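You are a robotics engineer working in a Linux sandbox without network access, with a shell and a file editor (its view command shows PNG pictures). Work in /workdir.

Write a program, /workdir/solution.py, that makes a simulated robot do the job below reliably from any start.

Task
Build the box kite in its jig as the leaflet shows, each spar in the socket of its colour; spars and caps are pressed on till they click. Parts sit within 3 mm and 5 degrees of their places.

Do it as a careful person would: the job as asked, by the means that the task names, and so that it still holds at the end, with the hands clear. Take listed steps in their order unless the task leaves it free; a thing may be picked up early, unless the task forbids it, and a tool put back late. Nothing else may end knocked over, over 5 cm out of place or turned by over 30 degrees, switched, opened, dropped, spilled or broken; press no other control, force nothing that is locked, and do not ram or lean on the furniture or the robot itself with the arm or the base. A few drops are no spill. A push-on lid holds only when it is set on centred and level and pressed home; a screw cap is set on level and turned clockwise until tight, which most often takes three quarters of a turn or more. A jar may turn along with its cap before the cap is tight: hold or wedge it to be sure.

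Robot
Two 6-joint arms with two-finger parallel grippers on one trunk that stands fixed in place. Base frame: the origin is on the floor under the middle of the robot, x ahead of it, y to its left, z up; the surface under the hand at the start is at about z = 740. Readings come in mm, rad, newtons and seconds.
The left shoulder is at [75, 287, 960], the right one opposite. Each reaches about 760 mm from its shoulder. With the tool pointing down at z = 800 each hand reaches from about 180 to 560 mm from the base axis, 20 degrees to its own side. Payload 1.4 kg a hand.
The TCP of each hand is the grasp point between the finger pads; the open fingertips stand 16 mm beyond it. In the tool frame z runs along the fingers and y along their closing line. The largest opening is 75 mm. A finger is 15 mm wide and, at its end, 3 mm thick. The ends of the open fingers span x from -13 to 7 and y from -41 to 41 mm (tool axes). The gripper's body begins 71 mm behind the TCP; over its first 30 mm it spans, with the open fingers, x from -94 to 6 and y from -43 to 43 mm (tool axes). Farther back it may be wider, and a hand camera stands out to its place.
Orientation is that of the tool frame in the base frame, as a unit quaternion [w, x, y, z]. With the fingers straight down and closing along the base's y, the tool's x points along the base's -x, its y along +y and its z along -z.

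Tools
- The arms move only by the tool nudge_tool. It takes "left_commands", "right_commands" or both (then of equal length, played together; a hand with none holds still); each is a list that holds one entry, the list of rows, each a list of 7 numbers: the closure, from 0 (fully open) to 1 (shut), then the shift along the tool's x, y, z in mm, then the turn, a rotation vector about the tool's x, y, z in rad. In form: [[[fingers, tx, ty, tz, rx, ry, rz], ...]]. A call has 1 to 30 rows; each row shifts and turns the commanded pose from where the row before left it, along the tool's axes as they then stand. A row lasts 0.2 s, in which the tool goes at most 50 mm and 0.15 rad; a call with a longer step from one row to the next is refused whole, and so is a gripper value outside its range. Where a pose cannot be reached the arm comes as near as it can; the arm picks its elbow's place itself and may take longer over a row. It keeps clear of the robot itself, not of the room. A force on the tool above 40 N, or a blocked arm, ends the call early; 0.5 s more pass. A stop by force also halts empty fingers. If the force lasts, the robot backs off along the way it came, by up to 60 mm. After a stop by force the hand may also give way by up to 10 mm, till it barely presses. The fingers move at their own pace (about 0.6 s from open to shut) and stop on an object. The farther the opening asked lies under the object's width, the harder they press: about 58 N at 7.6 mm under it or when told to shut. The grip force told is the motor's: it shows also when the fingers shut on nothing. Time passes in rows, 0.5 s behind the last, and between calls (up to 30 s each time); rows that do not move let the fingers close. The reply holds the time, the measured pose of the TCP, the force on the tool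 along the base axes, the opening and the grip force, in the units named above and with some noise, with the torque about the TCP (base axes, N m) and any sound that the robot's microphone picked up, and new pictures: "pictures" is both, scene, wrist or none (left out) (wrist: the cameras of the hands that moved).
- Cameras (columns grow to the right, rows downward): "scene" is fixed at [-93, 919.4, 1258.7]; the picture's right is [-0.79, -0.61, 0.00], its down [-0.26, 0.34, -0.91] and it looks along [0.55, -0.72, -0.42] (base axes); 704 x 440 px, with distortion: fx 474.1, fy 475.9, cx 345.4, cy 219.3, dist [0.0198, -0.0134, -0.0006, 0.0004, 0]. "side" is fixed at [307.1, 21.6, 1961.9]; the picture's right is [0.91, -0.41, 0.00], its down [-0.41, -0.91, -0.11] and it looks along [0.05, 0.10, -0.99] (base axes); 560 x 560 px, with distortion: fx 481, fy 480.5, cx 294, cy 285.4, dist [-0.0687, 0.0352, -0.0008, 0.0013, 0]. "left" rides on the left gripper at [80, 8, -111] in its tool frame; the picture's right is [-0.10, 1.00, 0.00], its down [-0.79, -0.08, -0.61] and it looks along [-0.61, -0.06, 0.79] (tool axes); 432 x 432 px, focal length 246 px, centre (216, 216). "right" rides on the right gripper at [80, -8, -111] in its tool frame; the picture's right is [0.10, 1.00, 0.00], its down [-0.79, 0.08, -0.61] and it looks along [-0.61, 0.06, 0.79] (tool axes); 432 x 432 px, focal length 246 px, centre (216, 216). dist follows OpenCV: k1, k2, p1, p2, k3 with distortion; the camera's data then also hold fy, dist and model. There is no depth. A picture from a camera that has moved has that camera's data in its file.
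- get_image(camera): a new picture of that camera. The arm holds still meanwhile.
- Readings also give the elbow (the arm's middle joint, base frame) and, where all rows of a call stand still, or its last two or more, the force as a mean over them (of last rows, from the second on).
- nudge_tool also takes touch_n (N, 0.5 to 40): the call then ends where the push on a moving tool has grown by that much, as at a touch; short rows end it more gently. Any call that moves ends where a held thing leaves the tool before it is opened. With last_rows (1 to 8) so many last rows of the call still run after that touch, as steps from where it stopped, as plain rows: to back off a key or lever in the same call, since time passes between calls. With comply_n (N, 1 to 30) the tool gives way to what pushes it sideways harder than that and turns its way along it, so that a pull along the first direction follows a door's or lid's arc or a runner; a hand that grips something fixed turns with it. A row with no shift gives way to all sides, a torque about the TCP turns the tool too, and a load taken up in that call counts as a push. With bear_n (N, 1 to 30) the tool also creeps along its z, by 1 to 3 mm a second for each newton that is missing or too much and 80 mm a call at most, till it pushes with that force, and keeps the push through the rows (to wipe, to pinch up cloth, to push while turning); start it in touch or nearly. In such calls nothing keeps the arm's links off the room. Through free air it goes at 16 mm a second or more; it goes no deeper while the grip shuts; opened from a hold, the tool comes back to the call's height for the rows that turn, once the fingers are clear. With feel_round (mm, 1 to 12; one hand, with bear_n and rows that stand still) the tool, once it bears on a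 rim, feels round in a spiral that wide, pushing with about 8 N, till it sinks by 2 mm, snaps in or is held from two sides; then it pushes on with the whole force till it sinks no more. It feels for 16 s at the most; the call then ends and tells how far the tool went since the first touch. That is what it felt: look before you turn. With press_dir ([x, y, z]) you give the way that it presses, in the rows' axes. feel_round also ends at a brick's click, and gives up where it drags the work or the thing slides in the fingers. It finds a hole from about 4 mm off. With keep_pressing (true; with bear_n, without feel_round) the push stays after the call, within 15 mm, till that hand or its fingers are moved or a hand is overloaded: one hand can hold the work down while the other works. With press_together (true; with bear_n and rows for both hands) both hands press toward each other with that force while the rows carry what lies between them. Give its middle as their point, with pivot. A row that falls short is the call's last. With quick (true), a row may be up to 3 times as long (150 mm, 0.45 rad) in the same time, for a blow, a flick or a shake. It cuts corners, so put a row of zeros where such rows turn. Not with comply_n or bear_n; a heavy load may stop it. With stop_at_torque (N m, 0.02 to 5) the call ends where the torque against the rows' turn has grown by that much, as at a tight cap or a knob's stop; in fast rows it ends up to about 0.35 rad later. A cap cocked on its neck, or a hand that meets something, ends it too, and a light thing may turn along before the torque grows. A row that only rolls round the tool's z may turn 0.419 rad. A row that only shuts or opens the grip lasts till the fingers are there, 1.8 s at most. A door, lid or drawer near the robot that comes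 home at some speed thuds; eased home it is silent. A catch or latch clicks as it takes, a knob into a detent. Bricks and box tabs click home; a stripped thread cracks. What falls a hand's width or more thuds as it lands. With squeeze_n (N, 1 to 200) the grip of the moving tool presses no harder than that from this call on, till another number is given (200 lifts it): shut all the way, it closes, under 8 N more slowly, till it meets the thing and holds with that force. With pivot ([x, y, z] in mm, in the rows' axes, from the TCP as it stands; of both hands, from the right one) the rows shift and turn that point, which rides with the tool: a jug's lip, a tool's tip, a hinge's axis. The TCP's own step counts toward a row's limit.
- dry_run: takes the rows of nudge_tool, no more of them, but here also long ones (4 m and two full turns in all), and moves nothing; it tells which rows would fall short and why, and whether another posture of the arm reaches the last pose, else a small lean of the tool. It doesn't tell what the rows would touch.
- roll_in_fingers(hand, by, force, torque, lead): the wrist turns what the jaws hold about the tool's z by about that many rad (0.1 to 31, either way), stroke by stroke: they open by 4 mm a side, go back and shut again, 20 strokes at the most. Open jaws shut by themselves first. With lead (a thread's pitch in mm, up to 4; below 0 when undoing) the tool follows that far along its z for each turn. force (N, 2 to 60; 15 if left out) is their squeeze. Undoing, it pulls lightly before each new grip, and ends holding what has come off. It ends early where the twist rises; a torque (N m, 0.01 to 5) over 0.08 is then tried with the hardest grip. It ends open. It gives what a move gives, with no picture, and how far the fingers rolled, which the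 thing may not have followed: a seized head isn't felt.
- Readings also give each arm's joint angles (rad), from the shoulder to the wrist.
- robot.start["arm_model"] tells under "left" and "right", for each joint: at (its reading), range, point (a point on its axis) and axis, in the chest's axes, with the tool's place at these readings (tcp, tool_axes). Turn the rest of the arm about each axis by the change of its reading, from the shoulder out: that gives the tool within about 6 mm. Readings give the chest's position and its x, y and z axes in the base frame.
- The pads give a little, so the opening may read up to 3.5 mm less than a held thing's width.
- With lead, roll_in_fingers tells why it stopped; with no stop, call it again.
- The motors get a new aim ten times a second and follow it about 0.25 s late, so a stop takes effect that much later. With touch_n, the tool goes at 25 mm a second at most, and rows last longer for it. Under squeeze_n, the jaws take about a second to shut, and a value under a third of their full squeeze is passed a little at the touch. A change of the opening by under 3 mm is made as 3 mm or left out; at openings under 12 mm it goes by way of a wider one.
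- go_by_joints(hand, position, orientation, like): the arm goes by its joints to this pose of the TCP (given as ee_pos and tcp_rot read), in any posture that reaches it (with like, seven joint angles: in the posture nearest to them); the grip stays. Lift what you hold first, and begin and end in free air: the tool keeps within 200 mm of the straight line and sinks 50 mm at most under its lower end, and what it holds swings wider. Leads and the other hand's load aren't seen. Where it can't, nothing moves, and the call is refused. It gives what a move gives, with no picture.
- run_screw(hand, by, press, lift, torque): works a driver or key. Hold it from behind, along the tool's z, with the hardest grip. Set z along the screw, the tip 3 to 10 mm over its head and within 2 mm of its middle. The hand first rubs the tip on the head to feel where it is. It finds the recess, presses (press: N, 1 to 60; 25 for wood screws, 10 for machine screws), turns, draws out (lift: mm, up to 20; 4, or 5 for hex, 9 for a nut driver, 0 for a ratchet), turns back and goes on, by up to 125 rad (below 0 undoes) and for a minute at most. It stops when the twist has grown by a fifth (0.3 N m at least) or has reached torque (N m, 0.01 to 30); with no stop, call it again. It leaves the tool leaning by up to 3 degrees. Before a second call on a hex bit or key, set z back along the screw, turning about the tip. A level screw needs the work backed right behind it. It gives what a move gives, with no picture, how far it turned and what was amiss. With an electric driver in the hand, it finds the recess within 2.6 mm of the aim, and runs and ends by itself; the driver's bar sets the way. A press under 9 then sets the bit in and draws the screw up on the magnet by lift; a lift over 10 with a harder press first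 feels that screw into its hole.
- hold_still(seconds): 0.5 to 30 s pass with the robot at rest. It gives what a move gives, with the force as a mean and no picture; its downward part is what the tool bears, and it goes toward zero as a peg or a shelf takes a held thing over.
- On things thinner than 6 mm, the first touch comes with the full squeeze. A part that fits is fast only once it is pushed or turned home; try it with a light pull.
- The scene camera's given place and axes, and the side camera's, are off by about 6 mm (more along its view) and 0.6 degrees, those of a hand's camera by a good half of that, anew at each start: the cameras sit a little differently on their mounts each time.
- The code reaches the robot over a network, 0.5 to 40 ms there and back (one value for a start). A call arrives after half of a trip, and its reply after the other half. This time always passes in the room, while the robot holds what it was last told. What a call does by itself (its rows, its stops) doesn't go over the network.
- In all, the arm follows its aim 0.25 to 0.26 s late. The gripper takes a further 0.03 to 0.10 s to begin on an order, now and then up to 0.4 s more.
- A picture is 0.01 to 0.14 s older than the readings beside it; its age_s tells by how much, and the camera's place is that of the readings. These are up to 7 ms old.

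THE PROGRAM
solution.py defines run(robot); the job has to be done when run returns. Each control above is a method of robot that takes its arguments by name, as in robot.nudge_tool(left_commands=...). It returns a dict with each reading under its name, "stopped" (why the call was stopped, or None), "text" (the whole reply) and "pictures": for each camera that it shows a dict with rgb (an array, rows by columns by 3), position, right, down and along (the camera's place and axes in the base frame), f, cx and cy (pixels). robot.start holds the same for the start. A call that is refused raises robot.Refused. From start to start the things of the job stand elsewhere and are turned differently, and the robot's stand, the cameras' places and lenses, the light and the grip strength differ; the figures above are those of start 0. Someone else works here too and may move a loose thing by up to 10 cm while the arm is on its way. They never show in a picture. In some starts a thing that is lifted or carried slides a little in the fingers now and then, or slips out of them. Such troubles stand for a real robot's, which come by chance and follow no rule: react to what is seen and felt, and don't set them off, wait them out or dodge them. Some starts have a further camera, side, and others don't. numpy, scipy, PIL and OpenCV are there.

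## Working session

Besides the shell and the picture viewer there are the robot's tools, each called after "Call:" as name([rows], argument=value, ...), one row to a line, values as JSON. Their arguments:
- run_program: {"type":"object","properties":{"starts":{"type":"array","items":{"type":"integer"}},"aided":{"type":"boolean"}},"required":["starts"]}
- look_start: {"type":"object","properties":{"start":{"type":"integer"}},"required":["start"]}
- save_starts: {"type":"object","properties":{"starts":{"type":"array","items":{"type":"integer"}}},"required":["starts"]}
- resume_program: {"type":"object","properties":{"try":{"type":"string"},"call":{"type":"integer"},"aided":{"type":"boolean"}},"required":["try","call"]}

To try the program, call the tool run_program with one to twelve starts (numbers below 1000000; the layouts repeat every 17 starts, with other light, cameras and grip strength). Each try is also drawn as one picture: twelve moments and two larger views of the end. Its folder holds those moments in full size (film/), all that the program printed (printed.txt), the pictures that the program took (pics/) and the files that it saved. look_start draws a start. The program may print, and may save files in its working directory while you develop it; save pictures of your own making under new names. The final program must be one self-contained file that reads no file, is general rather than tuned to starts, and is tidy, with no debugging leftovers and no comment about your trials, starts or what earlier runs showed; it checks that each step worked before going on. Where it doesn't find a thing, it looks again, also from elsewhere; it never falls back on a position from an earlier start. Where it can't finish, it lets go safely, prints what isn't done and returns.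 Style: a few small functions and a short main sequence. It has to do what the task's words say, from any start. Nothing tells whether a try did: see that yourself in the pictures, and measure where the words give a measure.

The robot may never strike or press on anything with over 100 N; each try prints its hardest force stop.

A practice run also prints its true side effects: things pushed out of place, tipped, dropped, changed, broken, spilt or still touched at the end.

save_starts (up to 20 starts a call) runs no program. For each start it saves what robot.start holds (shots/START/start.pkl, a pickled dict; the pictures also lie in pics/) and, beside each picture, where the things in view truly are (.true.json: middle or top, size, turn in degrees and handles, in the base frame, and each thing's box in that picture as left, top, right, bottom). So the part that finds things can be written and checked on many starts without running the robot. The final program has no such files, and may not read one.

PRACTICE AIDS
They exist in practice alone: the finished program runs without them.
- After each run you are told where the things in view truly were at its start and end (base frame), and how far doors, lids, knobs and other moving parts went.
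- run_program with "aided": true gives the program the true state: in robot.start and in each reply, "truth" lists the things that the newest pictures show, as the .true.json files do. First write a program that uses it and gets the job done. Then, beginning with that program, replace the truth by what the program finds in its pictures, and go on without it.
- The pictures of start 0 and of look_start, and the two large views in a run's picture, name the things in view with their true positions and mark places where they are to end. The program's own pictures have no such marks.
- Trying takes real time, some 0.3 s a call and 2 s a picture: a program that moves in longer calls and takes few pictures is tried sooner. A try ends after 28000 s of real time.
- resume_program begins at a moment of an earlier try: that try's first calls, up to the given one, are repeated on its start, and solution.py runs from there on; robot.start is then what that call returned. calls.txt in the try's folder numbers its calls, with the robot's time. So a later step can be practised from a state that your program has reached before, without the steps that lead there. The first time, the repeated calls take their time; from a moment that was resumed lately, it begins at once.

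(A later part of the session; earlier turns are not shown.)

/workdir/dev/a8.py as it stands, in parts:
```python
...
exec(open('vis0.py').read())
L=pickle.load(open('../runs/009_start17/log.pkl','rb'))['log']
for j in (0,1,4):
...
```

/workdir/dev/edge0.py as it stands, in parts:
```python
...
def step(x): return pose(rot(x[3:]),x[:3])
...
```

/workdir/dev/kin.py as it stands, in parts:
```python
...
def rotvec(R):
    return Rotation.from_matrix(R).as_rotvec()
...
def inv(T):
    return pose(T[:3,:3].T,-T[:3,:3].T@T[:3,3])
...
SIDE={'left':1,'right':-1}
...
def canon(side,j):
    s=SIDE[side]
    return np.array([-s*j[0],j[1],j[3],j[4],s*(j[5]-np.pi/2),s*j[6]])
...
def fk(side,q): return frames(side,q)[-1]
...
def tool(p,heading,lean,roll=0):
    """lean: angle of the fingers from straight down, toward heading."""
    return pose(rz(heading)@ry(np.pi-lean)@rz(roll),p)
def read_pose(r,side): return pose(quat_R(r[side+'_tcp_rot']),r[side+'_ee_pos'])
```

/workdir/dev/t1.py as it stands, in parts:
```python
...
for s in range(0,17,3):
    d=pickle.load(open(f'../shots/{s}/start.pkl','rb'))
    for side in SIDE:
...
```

View /workdir/start0/pics/000_scene.png

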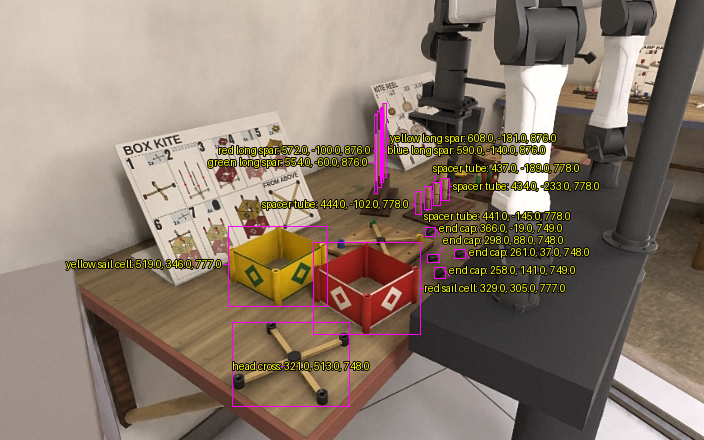

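View /workdir/start0/pics/000_side.png

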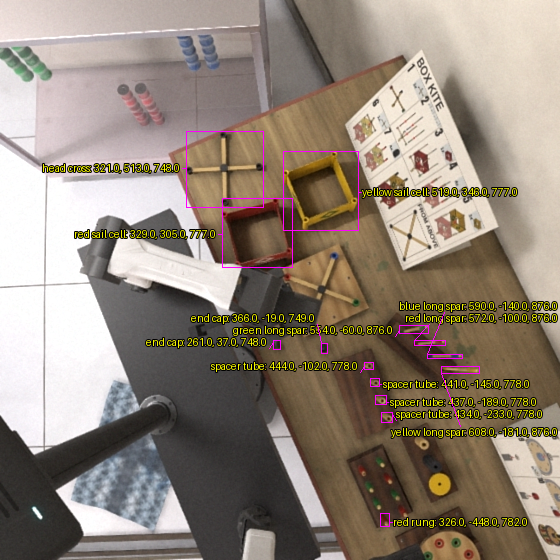

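```bash
cd /workdir && ls shots/0 shots/0/pics && python3 -c "
import json
d=json.load(open('shots/0/pics/000_side.true.json'))
print(type(d))
for x in (d if isinstance(d,list) else d.get('things',d)): print(x)
" | cut -c1-330; cat shots/0/pics/000_side.json; python3 -c "
import pickle
s=pickle.load(open('/workdir/shots/0/start.pkl','rb'))
print(s.keys()); print({k:list(v.keys()) for k,v in s['pictures'].items()})
print(s['arm_model'])
"; python3 -c "import cv2,numpy,scipy;print(cv2.__version__,numpy.__version__,scipy.__version__)"; which gcc cc; python3 -c "import numba" 
```

```text
shots/0:
pics
start.pkl

shots/0/pics:
000_left.json
000_left.png
000_left.true.json
000_right.json
000_right.png
000_right.true.json
000_scene.json
000_scene.png
000_scene.true.json
000_side.json
000_side.png
000_side.true.json
<class 'dict'>
{'name': 'spacer tube', 'centre': [444.0, -102.0, 778.0], 'size': [13.0, 13.0, 60.0], 'yaw': -95.0, 'tilt': 0, 'foot_top_z': [748.0, 808.0], 'box': [364, 362, 373, 369]}
{'name': 'spacer tube', 'centre': [441.0, -145.0, 778.0], 'size': [13.0, 13.0, 60.0], 'yaw': -95.0, 'tilt': 0, 'foot_top_z': [748.0, 808.0], 'box': [370, 378, 379, 386]}
{'name': 'spacer tube', 'centre': [437.0, -189.0, 778.0], 'size': [13.0, 13.0, 60.0], 'yaw': -95.0, 'tilt': 0, 'foot_top_z': [748.0, 808.0], 'box': [375, 395, 386, 404]}
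{'name': 'spacer tube', 'centre': [434.0, -233.0, 778.0], 'size': [13.0, 13.0, 60.0], 'yaw': -95.0, 'tilt': 0, 'foot_top_z': [748.0, 808.0], 'box': [381, 412, 392, 422]}
{'name': 'red sail cell', 'centre': [329.0, 305.0, 777.0], 'size': [143.0, 143.0, 75.0], 'yaw': -99.0, 'tilt': 0, 'foot_top_z': [740.0, 815.0], 'box': [222, 198, 292, 267]}
{'name': 'yellow sail cell', 'centre': [519.0, 346.0, 777.0], 'size': [143.0, 143.0, 75.0], 'yaw': -92.0, 'tilt': 0, 'foot_top_z': [740.0, 815.0], 'box': [283, 151, 358, 230]}
{'name': 'head cross', 'centre': [321.0, 513.0, 748.0], 'size': [146.0, 146.0, 16.0], 'yaw': 114.0, 'tilt': 0, 'foot_top_z': [740.0, 756.0], 'box': [186, 131, 263, 207]}
{'name': 'red long spar', 'centre': [572.0, -100.0, 876.0], 'size': [8.0, 8.0, 257.0], 'yaw': -66.0, 'tilt': 2, 'foot_top_z': [748.0, 1005.0], 'box': [414, 340, 445, 345]}
{'name': 'end cap', 'centre': [261.0, 37.0, 748.0], 'size': [16.0, 16.0, 21.0], 'yaw': 165.0, 'tilt': 90, 'foot_top_z': [738.0, 757.0], 'box': [273, 340, 280, 349]}
{'name': 'yellow long spar', 'centre': [608.0, -181.0, 876.0], 'size': [8.0, 8.0, 257.0], 'yaw': -66.0, 'tilt': 2, 'foot_top_z': [748.0, 1005.0], 'box': [441, 366, 479, 373]}
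{'name': 'end cap', 'centre': [298.0, 88.0, 748.0], 'size': [16.0, 16.0, 21.0], 'yaw': 56.0, 'tilt': 87, 'foot_top_z': [739.0, 756.0]}
{'name': 'green long spar', 'centre': [554.0, -60.0, 876.0], 'size': [8.0, 8.0, 257.0], 'yaw': -66.0, 'tilt': 2, 'foot_top_z': [748.0, 1005.0], 'box': [399, 325, 428, 333]}
{'name': 'end cap', 'centre': [366.0, -19.0, 749.0], 'size': [16.0, 16.0, 21.0], 'yaw': 63.0, 'tilt': 123, 'foot_top_z': [737.0, 762.0], 'box': [321, 343, 327, 353]}
{'name': 'blue long spar', 'centre': [590.0, -140.0, 876.0], 'size': [8.0, 8.0, 257.0], 'yaw': -66.0, 'tilt': 2, 'foot_top_z': [748.0, 1005.0], 'box': [427, 354, 462, 358]}
{'name': 'end cap', 'centre': [258.0, 141.0, 749.0], 'size': [16.0, 16.0, 21.0], 'yaw': 45.0, 'tilt': 123, 'foot_top_z': [737.0, 762.0]}
{'name': 'red rung', 'centre': [326.0, -448.0, 782.0], 'size': [14.0, 14.0, 67.0], 'yaw': -90.0, 'tilt': 0, 'foot_top_z': [748.0, 815.0], 'box': [380, 513, 389, 526]}
{"position": [307.1, 21.6, 1961.9], "right": [0.912, -0.4101, 0.0], "down": [-0.4074, -0.906, -0.1145], "along": [0.0469, 0.1044, -0.9934], "f": 481.0, "cx": 294.0, "cy": 285.4, "fy": 480.5, "dist": [-0.0687, 0.0352, -0.0008, 0.0013, 0], "model": "radial", "age_s": 0.133}dict_keys(['stopped', 'text', 't', 'left_ee_pos', 'left_tcp_rot', 'left_wrist_force', 'left_wrist_torque', 'left_finger_gap', 'left_finger_force', 'left_joint angles', 'left_elbow', 'right_ee_pos', 'right_tcp_rot', 'right_wrist_force', 'right_wrist_torque', 'right_finger_gap', 'right_finger_force', 'right_joint angles', 'right_elbow', 'chest position', 'chest axes', 'pictures', 'arm_model'])
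{'scene': ['position', 'right', 'down', 'along', 'f', 'cx', 'cy', 'fy', 'dist', 'model', 'age_s', 'rgb'], 'right': ['position', 'right', 'down', 'along', 'f', 'cx', 'cy', 'age_s', 'rgb'], 'left': ['position', 'right', 'down', 'along', 'f', 'cx', 'cy', 'age_s', 'rgb'], 'side': ['position', 'right', 'down', 'along', 'f', 'cx', 'cy', 'fy', 'dist', 'model', 'age_s', 'rgb']}
{'left': {'at': [0.68679, 0.13352, 0.0, 1.56242, 1.44391, 1.56451, 0.68487], 'range': [[-2.58309, 3.01942], [-1.53589, 2.05949], [0.0, 0.0], [0.03491, 3.05433], [-1.53589, 1.53589], [0.03491, 3.10669], [-2.05949, 2.05949]], 'point': [[60.0, 300.0, -40.9], [75.4, 287.3, 0.0], [75.4, 287.3, 0.0], [102.6, 265.0, 261.7], [296.4, 106.1, 290.6], [327.0, 81.0, 216.7], [296.4, 105.9, 181.3]], 'axis': [[0.0, 0.0, -1.0], [0.6341, 0.7733, 0.0], [0.0, 0.0, 0.0], [0.6341, 0.7733, 0.0], [0.6341, 0.7733, 0.0], [0.7733, -0.6341, 0.0018], [0.0026, 0.006, 1.0]], 'slides': [False, False, False, False, False, False, False], 'tcp': [252.1, 105.2, 50.5], 'tool_axes': [[-1.0, 0.0019, 0.0025], [0.0019, 1.0, -0.006], [-0.0026, -0.006, -1.0]]}, 'right': {'at': [-0.54594, 0.08762, 0.0, 1.6249, 1.41965, 1.58773, -0.53948], 'range': [[-2.58309, 3.01942], [-1.53589, 2.05949], [0.0, 0.0], [0.03491, 3.05433], [-1.53589, 1.53589], [0.03491, 3.10669], [-2.05949, 2.05949]], 'point': [[60.0, -300.0, -40.9], [77.1, -310.4, 0.0], [77.1, -310.4, 0.0], [96.8, -322.4, 263.0], [311.4, -452.7, 287.8], [345.7, -473.6, 214.2], [311.9, -453.7, 178.5]], 'axis': [[0.0, 0.0, 1.0], [0.5192, 0.8547, 0.0], [0.0, 0.0, 0.0], [0.5192, 0.8547, 0.0], [0.5192, 0.8547, 0.0], [-0.8546, 0.5191, -0.0093], [-0.0008, -0.0194, -0.9998]], 'slides': [False, False, False, False, False, False, False], 'tcp': [267.8, -456.0, 47.5], 'tool_axes': [[-1.0, 0.0065, 0.0007], [0.0064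, 0.9998, -0.0194], [-0.0008, -0.0194, -0.9998]]}}
4.12.0 2.3.5 1.16.1which: no gcc in (/usr/local/sbin:/usr/local/bin:/usr/sbin:/usr/bin:/sbin:/bin)
which: no cc in (/usr/local/sbin:/usr/local/bin:/usr/sbin:/usr/bin:/sbin:/bin)
Traceback (most recent call last):
  File "<string>", line 1, in <module>
    import numba
ModuleNotFoundError: No module named 'numba'
```

```bash
cd /workdir && cat > dev/mont.py <<'E'
import pickle,cv2,numpy as np
out=[]
for s in range(17):
    p=pickle.load(open(f'shots/{s}/start.pkl','rb'))['pictures']['side']
    R=np.array([p['right'],p['down'],p['along']]);K=np.array([[p['f'],0,p['cx']],[0,p['fy'],p['cy']],[0,0,1]])
    X,Y=np.meshgrid(np.arange(950,150,-2.7),np.arange(700,-650,-2.7),indexing='ij')
    P=np.c_[X.ravel(),Y.ravel(),np.full(X.size,745)]
    uv=cv2.projectPoints((P-p['position'])@R.T,np.zeros(3),np.zeros(3),K,np.array(p['dist'],float))[0].reshape(*X.shape,2).astype(np.float32)
    im=cv2.remap(p['rgb'],uv[...,0],uv[...,1],cv2.INTER_CUBIC);cv2.putText(im,str(s),(5,25),0,.9,(0,255,255),2);out.append(im)
out+=[out[0]*0]*3
cv2.imwrite('pics/mont.png',np.vstack([np.hstack(out[i:i+4]) for i in range(0,20,4)])[...,::-1])
E
python3 dev/mont.py
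```

```text
(no output)
```

View /workdir/pics/mont.png

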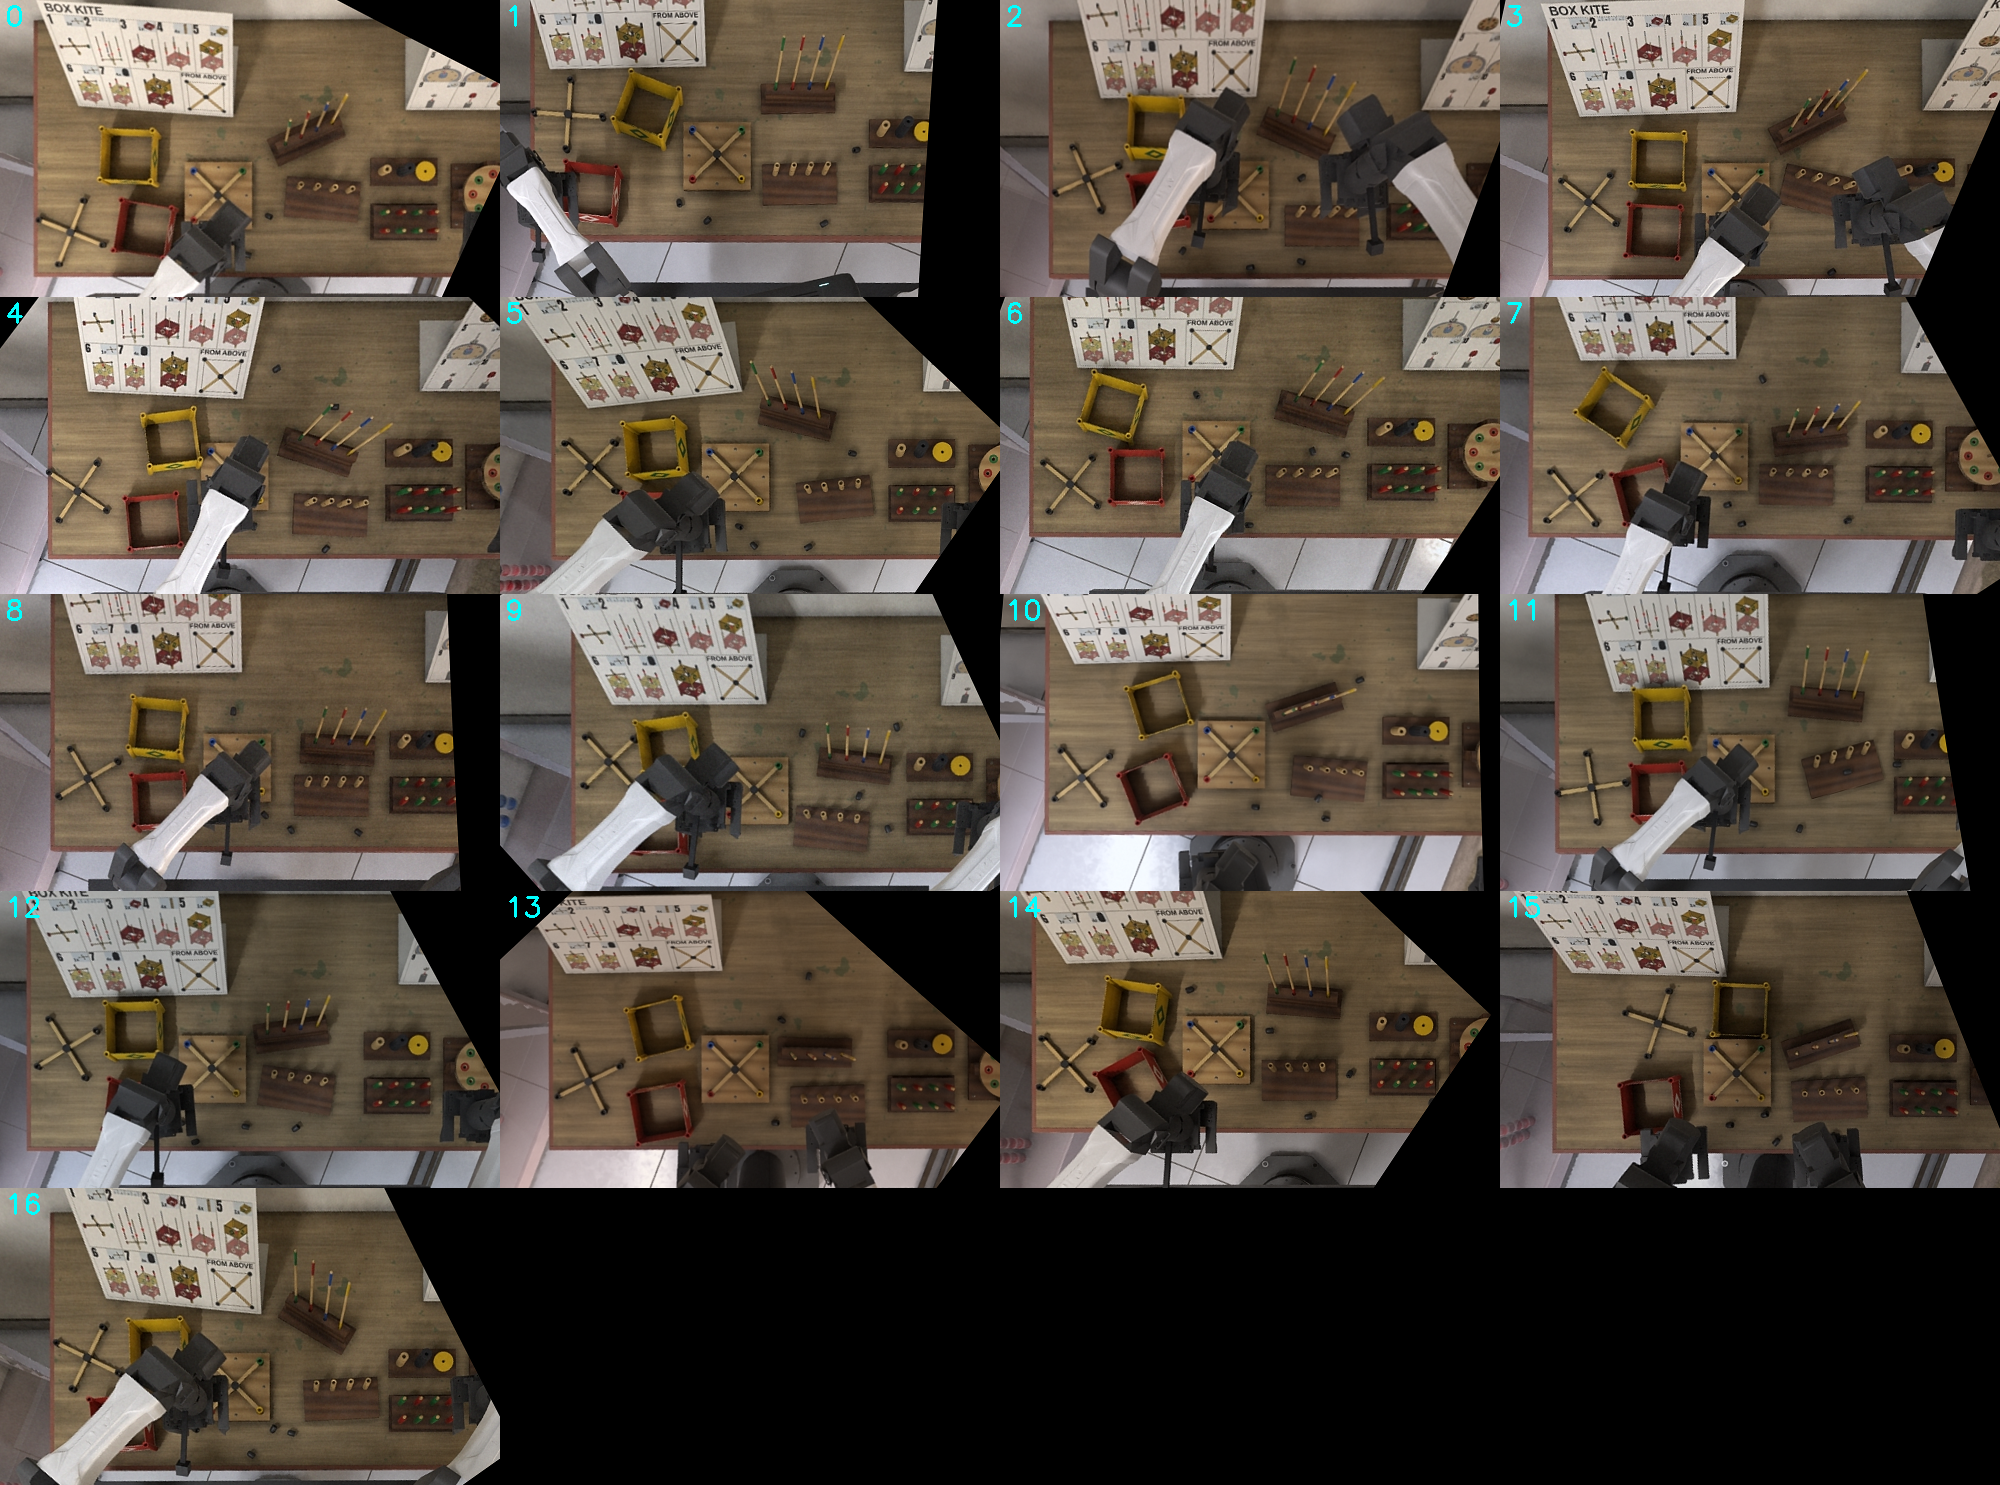

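```bash
cd /workdir && cat > dev/b1.py <<'E'
import pickle,cv2,numpy as np,sys
sys.path.insert(0,'dev')
from kin import *
L=pickle.load(open('runs/009_start17/log.pkl','rb'))['log']
V=[l for l in L if l.get('tag',('',))[0]=='v']
print(len(V))
ims=[]
for i,l in enumerate(V):
    im=l['r']['pictures'][l['side']]['rgb'][::-1,::-1].copy();cv2.putText(im,str(i),(5,25),0,.9,(0,255,255),2);ims.append(im)
sel=[0,3,6,9,11,12,15,17,19,20,22,23]
sel=[min(i,len(ims)-1) for i in sel]
cv2.imwrite('pics/b1.png',np.vstack([np.hstack([ims[j] for j in sel[i:i+4]]) for i in range(0,12,4)])[...,::-1])
r=V[0]['r'];print(r['left_joint angles'],r['left_ee_pos'],r['left_tcp_rot'],{k:v for k,v in r['pictures']['left'].items() if k!='rgb'})
E=[]
for l in L:
    s=l['side'];D=inv(fk(s,canon(s,l['r'][s+'_joint angles'])))@read_pose(l['r'],s);E.append(np.r_[D[:3,3],1000*rotvec(D[:3,:3])])
print(np.mean(E,0).round(2),np.std(E,0).round(2))
print(r['text'])
E
python3 dev/b1.py
```

```text
29
[0.01, 0.117, 0.0, 1.857, 1.168, 1.576, 0.024] [315.9, 297.0, 940.9] [0.001, -0.007, 1.0, 0.003] {'position': array([ 235.6,  303.6, 1052.8]), 'right': array([0.0831, 0.9965, 0.0052]), 'down': array([ 0.7874, -0.0689,  0.6125]), 'along': array([ 0.6107, -0.0468, -0.7904]), 'f': 245.6, 'cx': 216.0, 'cy': 216.0, 'age_s': 0.069}
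[ 0.17 -0.09  0.26  0.22  0.21 -0.01] [0.29 0.27 0.19 0.91 1.24 0.9 ]
t: 85.0
left_ee_pos: [315.9, 297.0, 940.9]
left_tcp_rot: [0.001, -0.007, 1.0, 0.003]
left_wrist_force: [3.2, -0.7, -0.2]
left_mean force: [3.74, -0.64, 1.35]
left_wrist_torque: [0.01, -0.01, -0.01]
left_finger_gap: 75.0
left_finger_force: 0.1
left_joint angles: [0.01, 0.117, 0.0, 1.857, 1.168, 1.576, 0.024]
left_elbow: [111.0, 299.2, 1222.0]
right_ee_pos: [295.6, -431.4, 1036.1]
right_tcp_rot: [0.084, 0.245, 0.966, -0.025]
right_wrist_force: [-0.3, -0.9, -2.0]
right_mean force: [-0.71, -0.48, -1.75]
right_wrist_torque: [-0.04, 0.05, 0.05]
right_finger_gap: 75.0
right_finger_force: 0.1
right_joint angles: [-0.504, 0.019, 0.0, 1.566, 1.381, 1.576, -0.009]
right_elbow: [81.8, -312.3, 1224.0]
left joints allow a turn about the tool's z of: [2.094, -2.094]
chest position: [-0.0, 0.1, 960.2]
chest axes: [[1.0, 0.0, 0.0], [0.0, 1.0, 0.0], [0.0, 0.0, 1.0]]
```

View /workdir/pics/b1.png

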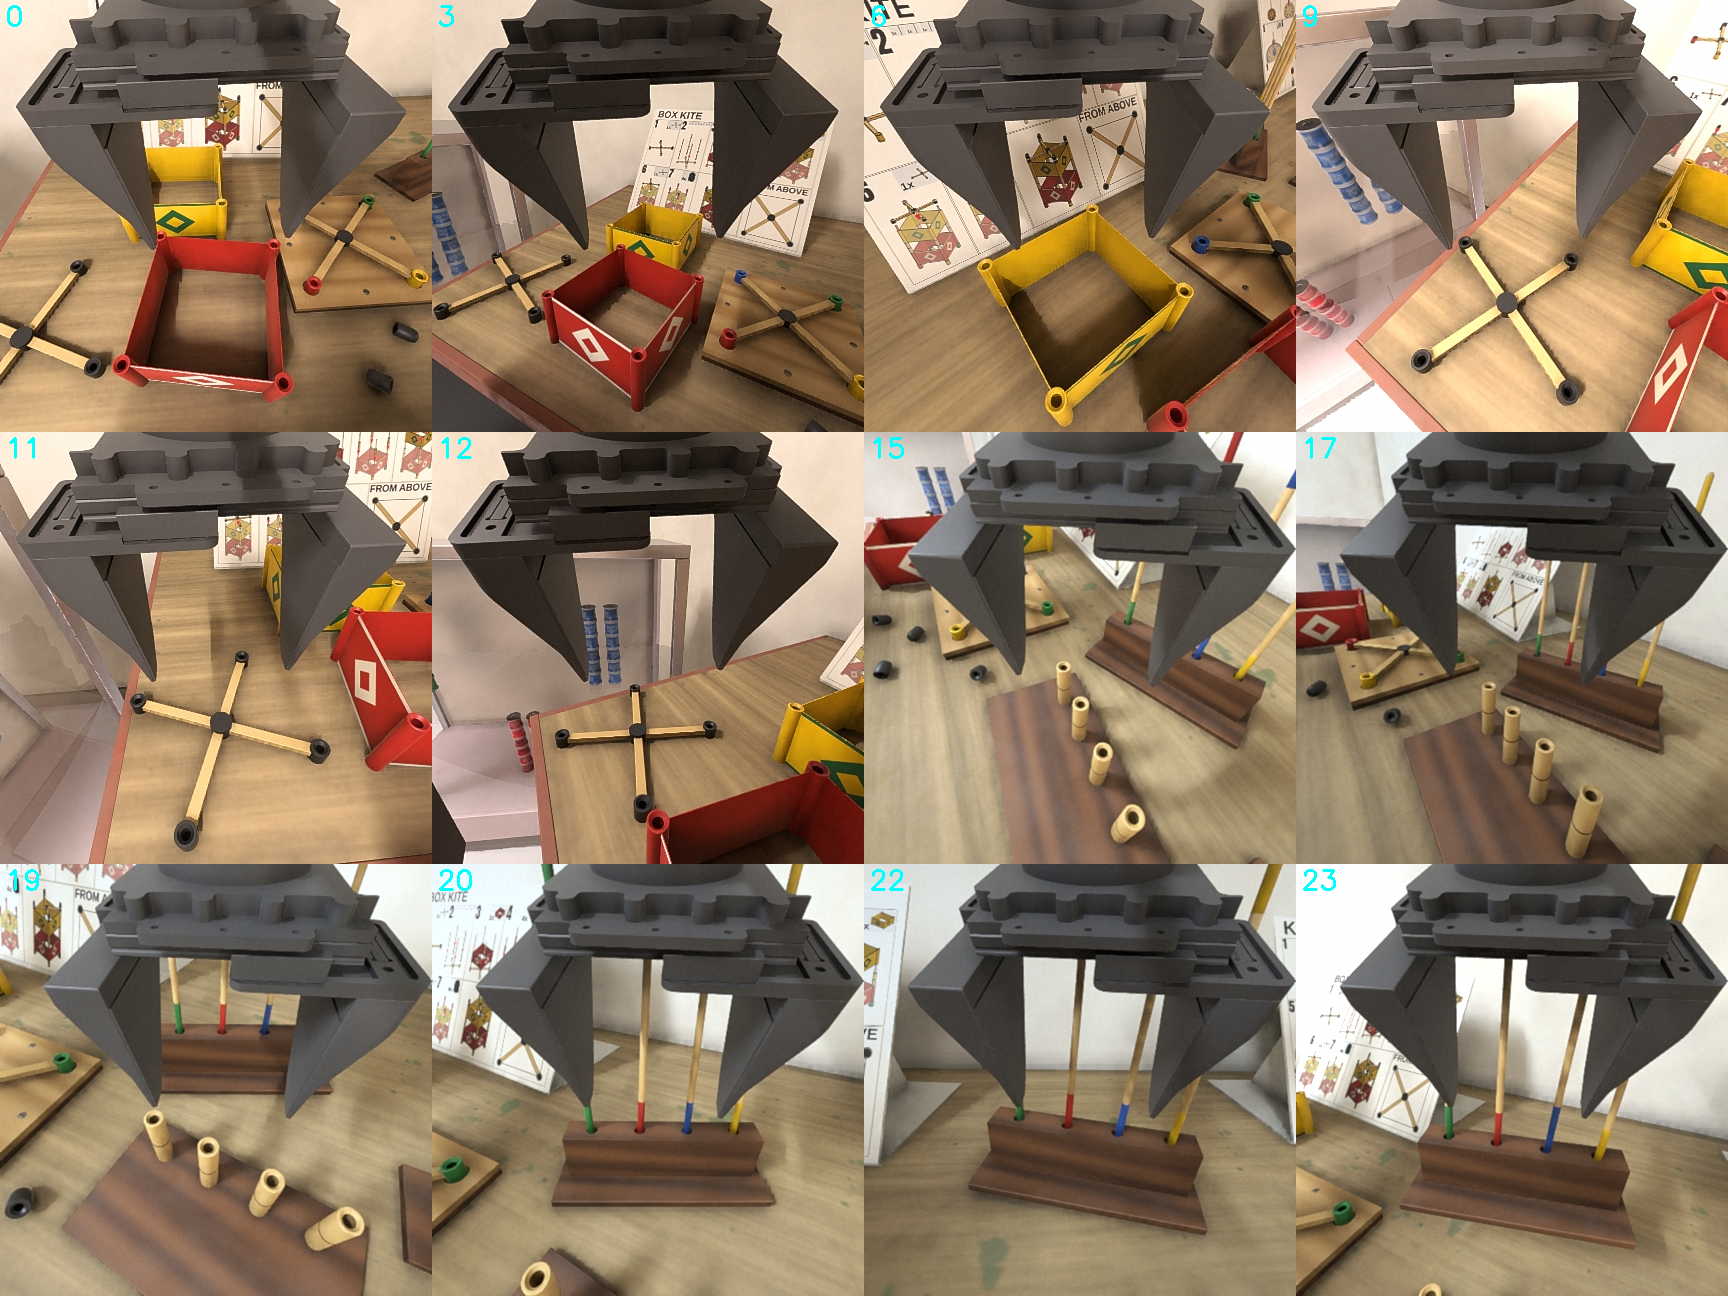

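```bash
mkdir -p /workdir/src && cd /workdir/src && cat > 10_poses.py <<'E'
"""Builds the box kite in its jig.

The arms first learn their own errors by looking at the jig.  Every part is then
found in the hand cameras' pictures, fetched, lined up under the eye of the other
hand, put on and checked.  Lengths are in mm and angles in rad.
"""
import itertools

import cv2
import numpy as np
from numpy.linalg import inv, norm
from scipy import ndimage
from scipy.optimize import least_squares
from scipy.spatial import ConvexHull
from scipy.spatial.transform import Rotation


class Trouble(Exception):
    """A step did not work out."""


# ---------------------------------------------------------------- poses

def shift(x=0.0, y=0.0, z=0.0):
    """Poses (4 x 4) that shift; arrays give stacks of poses."""
    steps = np.stack(np.broadcast_arrays(x, y, z), -1)
    poses = np.tile(np.eye(4), steps.shape[:-1] + (1, 1))
    poses[..., :3, 3] = steps
    return poses


def turn(axis, angle):
    """Poses that turn about the axis 'x', 'y' or 'z'."""
    i, j = {'x': (1, 2), 'y': (2, 0), 'z': (0, 1)}[axis]
    poses = np.tile(np.eye(4), np.shape(angle) + (1, 1))
    poses[..., i, i] = poses[..., j, j] = np.cos(angle)
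    poses[..., j, i], poses[..., i, j] = np.sin(angle), -np.sin(angle)
    return poses


def from_step(step):
    """The pose for a shift and a rotation vector."""
    pose = shift(*step[:3])
    pose[:3, :3] = Rotation.from_rotvec(step[3:]).as_matrix()
    return pose


def as_step(pose):
    """The shift and rotation vector of a pose."""
    return np.concatenate([pose[..., :3, 3], Rotation.from_matrix(pose[..., :3, :3]).as_rotvec()], -1)


def apply(pose, points):
    """Points (n x 3) carried along by a pose or by each of a stack of poses."""
    return np.atleast_2d(points) @ pose[..., :3, :3].swapaxes(-1, -2) + pose[..., None, :3, 3]


def place(pose):
    return pose[..., :3, 3]


def unit(vectors):
    return vectors / np.maximum(norm(vectors, axis=-1, keepdims=True), 1e-9)


def grid(*ranges):
    """Every combination of the ranges' values, as one flat array for each range."""
    return [values.ravel() for values in np.meshgrid(*ranges, indexing='ij')]


# ---------------------------------------------------------------- arm geometry

SIDES = {'left': 1, 'right': -1}
UPPER_ARM, FOREARM, WRIST, HAND = 264.0, (-60.0, 0.0, 245.0), 73.9, (44.1, 0.0, 166.4)
JOINT_AXES = np.array([[0, 0, 1], [0, 1, 0], [0, 1, 0], [0, 1, 0], [-1, 0, 0], [0, 0, -1.0]])
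JOINT_LOW = np.array([-2.0, -1.53, 0.34, -1.53, -1.53, -2.05])
JOINT_HIGH = np.array([2.0, 2.05, 2.65, 1.53, 1.53, 2.05])
LINK_MASSES = {1: (1.47, (0, 0, 130)), 2: (0.98, (-54, 0, 122)), 3: (0.47, (0, 0, 55)),
               4: (0.4, (0, 0, 35)), 5: (0.5, (0, 0, 80))}


def link_poses(base, joints):
    """The poses of an arm's six links and of its tool."""
    q = np.moveaxis(joints, -1, 0)
    steps = [base @ turn('z', q[0]), shift(20) @ turn('y', q[1]), shift(z=UPPER_ARM) @ turn('y', q[2]),
             shift(*FOREARM) @ turn('y', q[3]), shift(z=WRIST) @ turn('x', -q[4]), turn('z', -q[5]),
             shift(*HAND)]
    return list(itertools.accumulate(steps, np.matmul))


def joints_for(base, tool):
    """The joint angles for tool poses, elbow up; a pose too far away leaves the elbow straight."""
    wrist = inv(base) @ tool @ inv(shift(*HAND))
    x, y, z = np.moveaxis(place(wrist), -1, 0)
    heading = np.arctan2(y, x)
    rest = turn('z', -heading) @ wrist
    pitch = np.arctan2(rest[..., 0, 2], rest[..., 2, 2]) % (2 * np.pi)
    out, up = np.hypot(x, y) - 20 - WRIST * np.sin(pitch), z - WRIST * np.cos(pitch)
    fore = norm(FOREARM)
    bend = np.arccos(np.clip((out**2 + up**2 - UPPER_ARM**2 - fore**2) / (2 * UPPER_ARM * fore), -1, 1))
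    shoulder = np.arctan2(out, up) - np.arctan2(fore * np.sin(bend), UPPER_ARM + fore * np.cos(bend))
    elbow = bend - np.arctan2(FOREARM[0], FOREARM[2])
    return np.stack([heading, shoulder, elbow, pitch - shoulder - elbow,
                     np.arcsin(np.clip(rest[..., 1, 2], -1, 1)),
                     -np.arctan2(rest[..., 1, 0], rest[..., 1, 1])], -1)


def joint_torques(links, point, force):
    """What a force (N) at a point puts on each joint, in N m."""
    levers = [np.cross(link[..., :3, :3] @ axis, point - place(link)) for link, axis in zip(links, JOINT_AXES)]
    return (np.stack(levers, -2) * np.asarray(force)[..., None, :]).sum(-1) / 1000


def weight_torques(joints):
    """What the arm's own weight puts on each joint."""
    links = link_poses(np.eye(4), joints)
    return sum(joint_torques(links, apply(links[k], middle)[..., 0, :], (0, 0, -9.81 * mass)) * (np.arange(6) <= k)
               for k, (mass, middle) in LINK_MASSES.items())
E
cat > 20_solids.py <<'E'
# ---------------------------------------------------------------- solids

class Solid:
    """A convex piece of a thing.  Its outline is sought in pictures only if it has a material."""

    def __init__(self, corners, material=None):
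        self.corners, self.material = np.array(corners, float), material
        hull = ConvexHull(self.corners)
        self.faces = np.unique(hull.equations.round(5), axis=0)
        self.middle = self.corners.mean(0)
        self.radius = norm(self.corners - self.middle, axis=1).max()
        edges = []
        for i, k in np.ndindex(hull.neighbors.shape):
            j = hull.neighbors[i, k]
            if material and j > i and hull.equations[i, :3] @ hull.equations[j, :3] < 0.9999:
                a, b = self.corners[np.delete(hull.simplices[i], k)]
                count = max(1, int(norm(b - a) / 2.5))
                edges += [(a + (b - a) * (n + 0.5) / count, unit(b - a), hull.equations[i, :3], hull.equations[j, :3])
                          for n in range(count)]
        self.edges = np.reshape(edges, (-1, 4, 3))

    def outline(self, eye):
        """The edge samples (point, direction, two face normals) that bound the solid as the eye sees it."""
        facing = np.einsum('nij,nj->ni', self.edges[:, 2:], eye - self.edges[:, 0]) > 0
        return self.edges[facing[:, 0] != facing[:, 1]]

    def distance(self, points):
        """How far points lie outside, at the least."""
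        return (points @ self.faces[:, :3].T + self.faces[:, 3]).max(-1)

    def hides(self, eye, points, grow):
        """Which points the solid, grown by so much, hides from the eye."""
        height = self.faces[:, :3] @ eye + self.faces[:, 3] - grow
        slope = (points - eye) @ self.faces[:, :3].T + 1e-12
        crossing = -height / slope
        return np.where(slope < 0, crossing, 0).max(1, initial=0) < np.where(slope > 0, crossing, 1).min(1, initial=1)


def lathe(profile, material=None, at=(0, 0)):
    """A solid turned about an upright axis, from (radius, z) pairs."""
    angles = np.linspace(0, 2 * np.pi, 20 if material else 10, endpoint=False)
    return Solid([(at[0] + r * np.cos(a), at[1] + r * np.sin(a), z) for r, z in profile for a in angles], material)


def rod(radius, low, high, material=None, at=(0, 0)):
    return lathe([(radius, low), (radius, high)], material, at)


def block(x, y, z, material=None, yaw=0.0):
    """A box between pairs of bounds, turned about z."""
    return Solid(apply(turn('z', yaw), list(itertools.product(x, y, z))), material)


class Thing:
    """Solids that move together.  The pose is None while it isn't known."""

    def __init__(self, name, solids, pose=None):
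        self.name, self.solids, self.pose = name, solids, pose
        corners = np.vstack([solid.corners for solid in solids])
        self.low, self.high = corners.min(0), corners.max(0)

    def distance(self, points, far):
        """How far points lie from the thing; only roughly where that is more than far."""
        local = apply(inv(self.pose), points)
        gaps = np.maximum(self.low - local, local - self.high).max(-1)
        near = gaps < far
        gaps[near] = np.min([solid.distance(local[near]) for solid in self.solids], 0)
        return gaps

    def hides(self, eye, points, grow):
        back = inv(self.pose)
        eye, points = apply(back, eye)[0], apply(back, points)
        rays, hidden = unit(points - eye), np.zeros(len(points), bool)
        for solid in self.solids:
            way = solid.middle - eye
            near = way @ way - np.maximum(rays @ way, 0)**2 < (solid.radius + grow)**2
            if near.any():
                hidden[near] |= solid.hides(eye, points[near], grow)
        return hidden

    def outline(self, eye):
        """Points on the outline, the edge's direction and the outward direction at each, and their materials."""
        local_eye = apply(inv(self.pose), eye)[0]
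        pieces = [solid.outline(local_eye) for solid in self.solids]
        materials = np.repeat([solid.material or '' for solid in self.solids], [len(piece) for piece in pieces])
        edges = np.concatenate(pieces) @ self.pose[:3, :3].T
        return edges[:, 0] + place(self.pose), edges[:, 1], edges[:, 2] + edges[:, 3], materials
E
cd /workdir && cat > dev/b2.py <<'E'
import pickle,cv2,numpy as np,sys
L=pickle.load(open('runs/009_start17/log.pkl','rb'))['log']
V=[l['r']['pictures'][l['side']]['rgb'][::-1,::-1] for l in L if l.get('tag',('',))[0]=='v']
def crop(i,x,y,w,z): return cv2.resize(V[i][y:y+w,x:x+w],(z,z),interpolation=cv2.INTER_CUBIC)
ims=[crop(0,350,315,82,400),crop(3,95,230,190,400),crop(11,280,280,75,400),crop(12,175,345,80,400),crop(19,0,310,60,400),crop(19,300,325,75,400),crop(20,180,215,90,400),crop(15,0,170,130,400)]
cv2.imwrite('pics/b2.png',np.vstack([np.hstack(ims[:4]),np.hstack(ims[4:])])[...,::-1])
sys.path.insert(0,'dev')
from kin import *
for side in SIDE:
  M=[]
  for s in range(17):
    r=pickle.load(open(f'shots/{s}/start.pkl','rb'));p=r['pictures'][side]
    D=inv(read_pose(r,side))@pose(np.array([p['right'],p['down'],p['along']]).T,p['position']);M.append(np.r_[D[:3,3],rotvec(D[:3,:3]),p['f']])
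  print(np.mean(M,0).round(4),np.std(M,0).round(4))
E
python3 dev/b2.py
```

```text
[  80.3176    8.3717 -111.8057   -0.4966   -0.5477    1.6009  245.6   ] [0.3298 0.2344 0.2261 0.0014 0.001  0.001  0.    ]
[  80.792    -6.6198 -110.763    -0.5338   -0.4837    1.4153  245.6   ] [0.128  0.1626 0.1436 0.0012 0.0011 0.001  0.    ]
```

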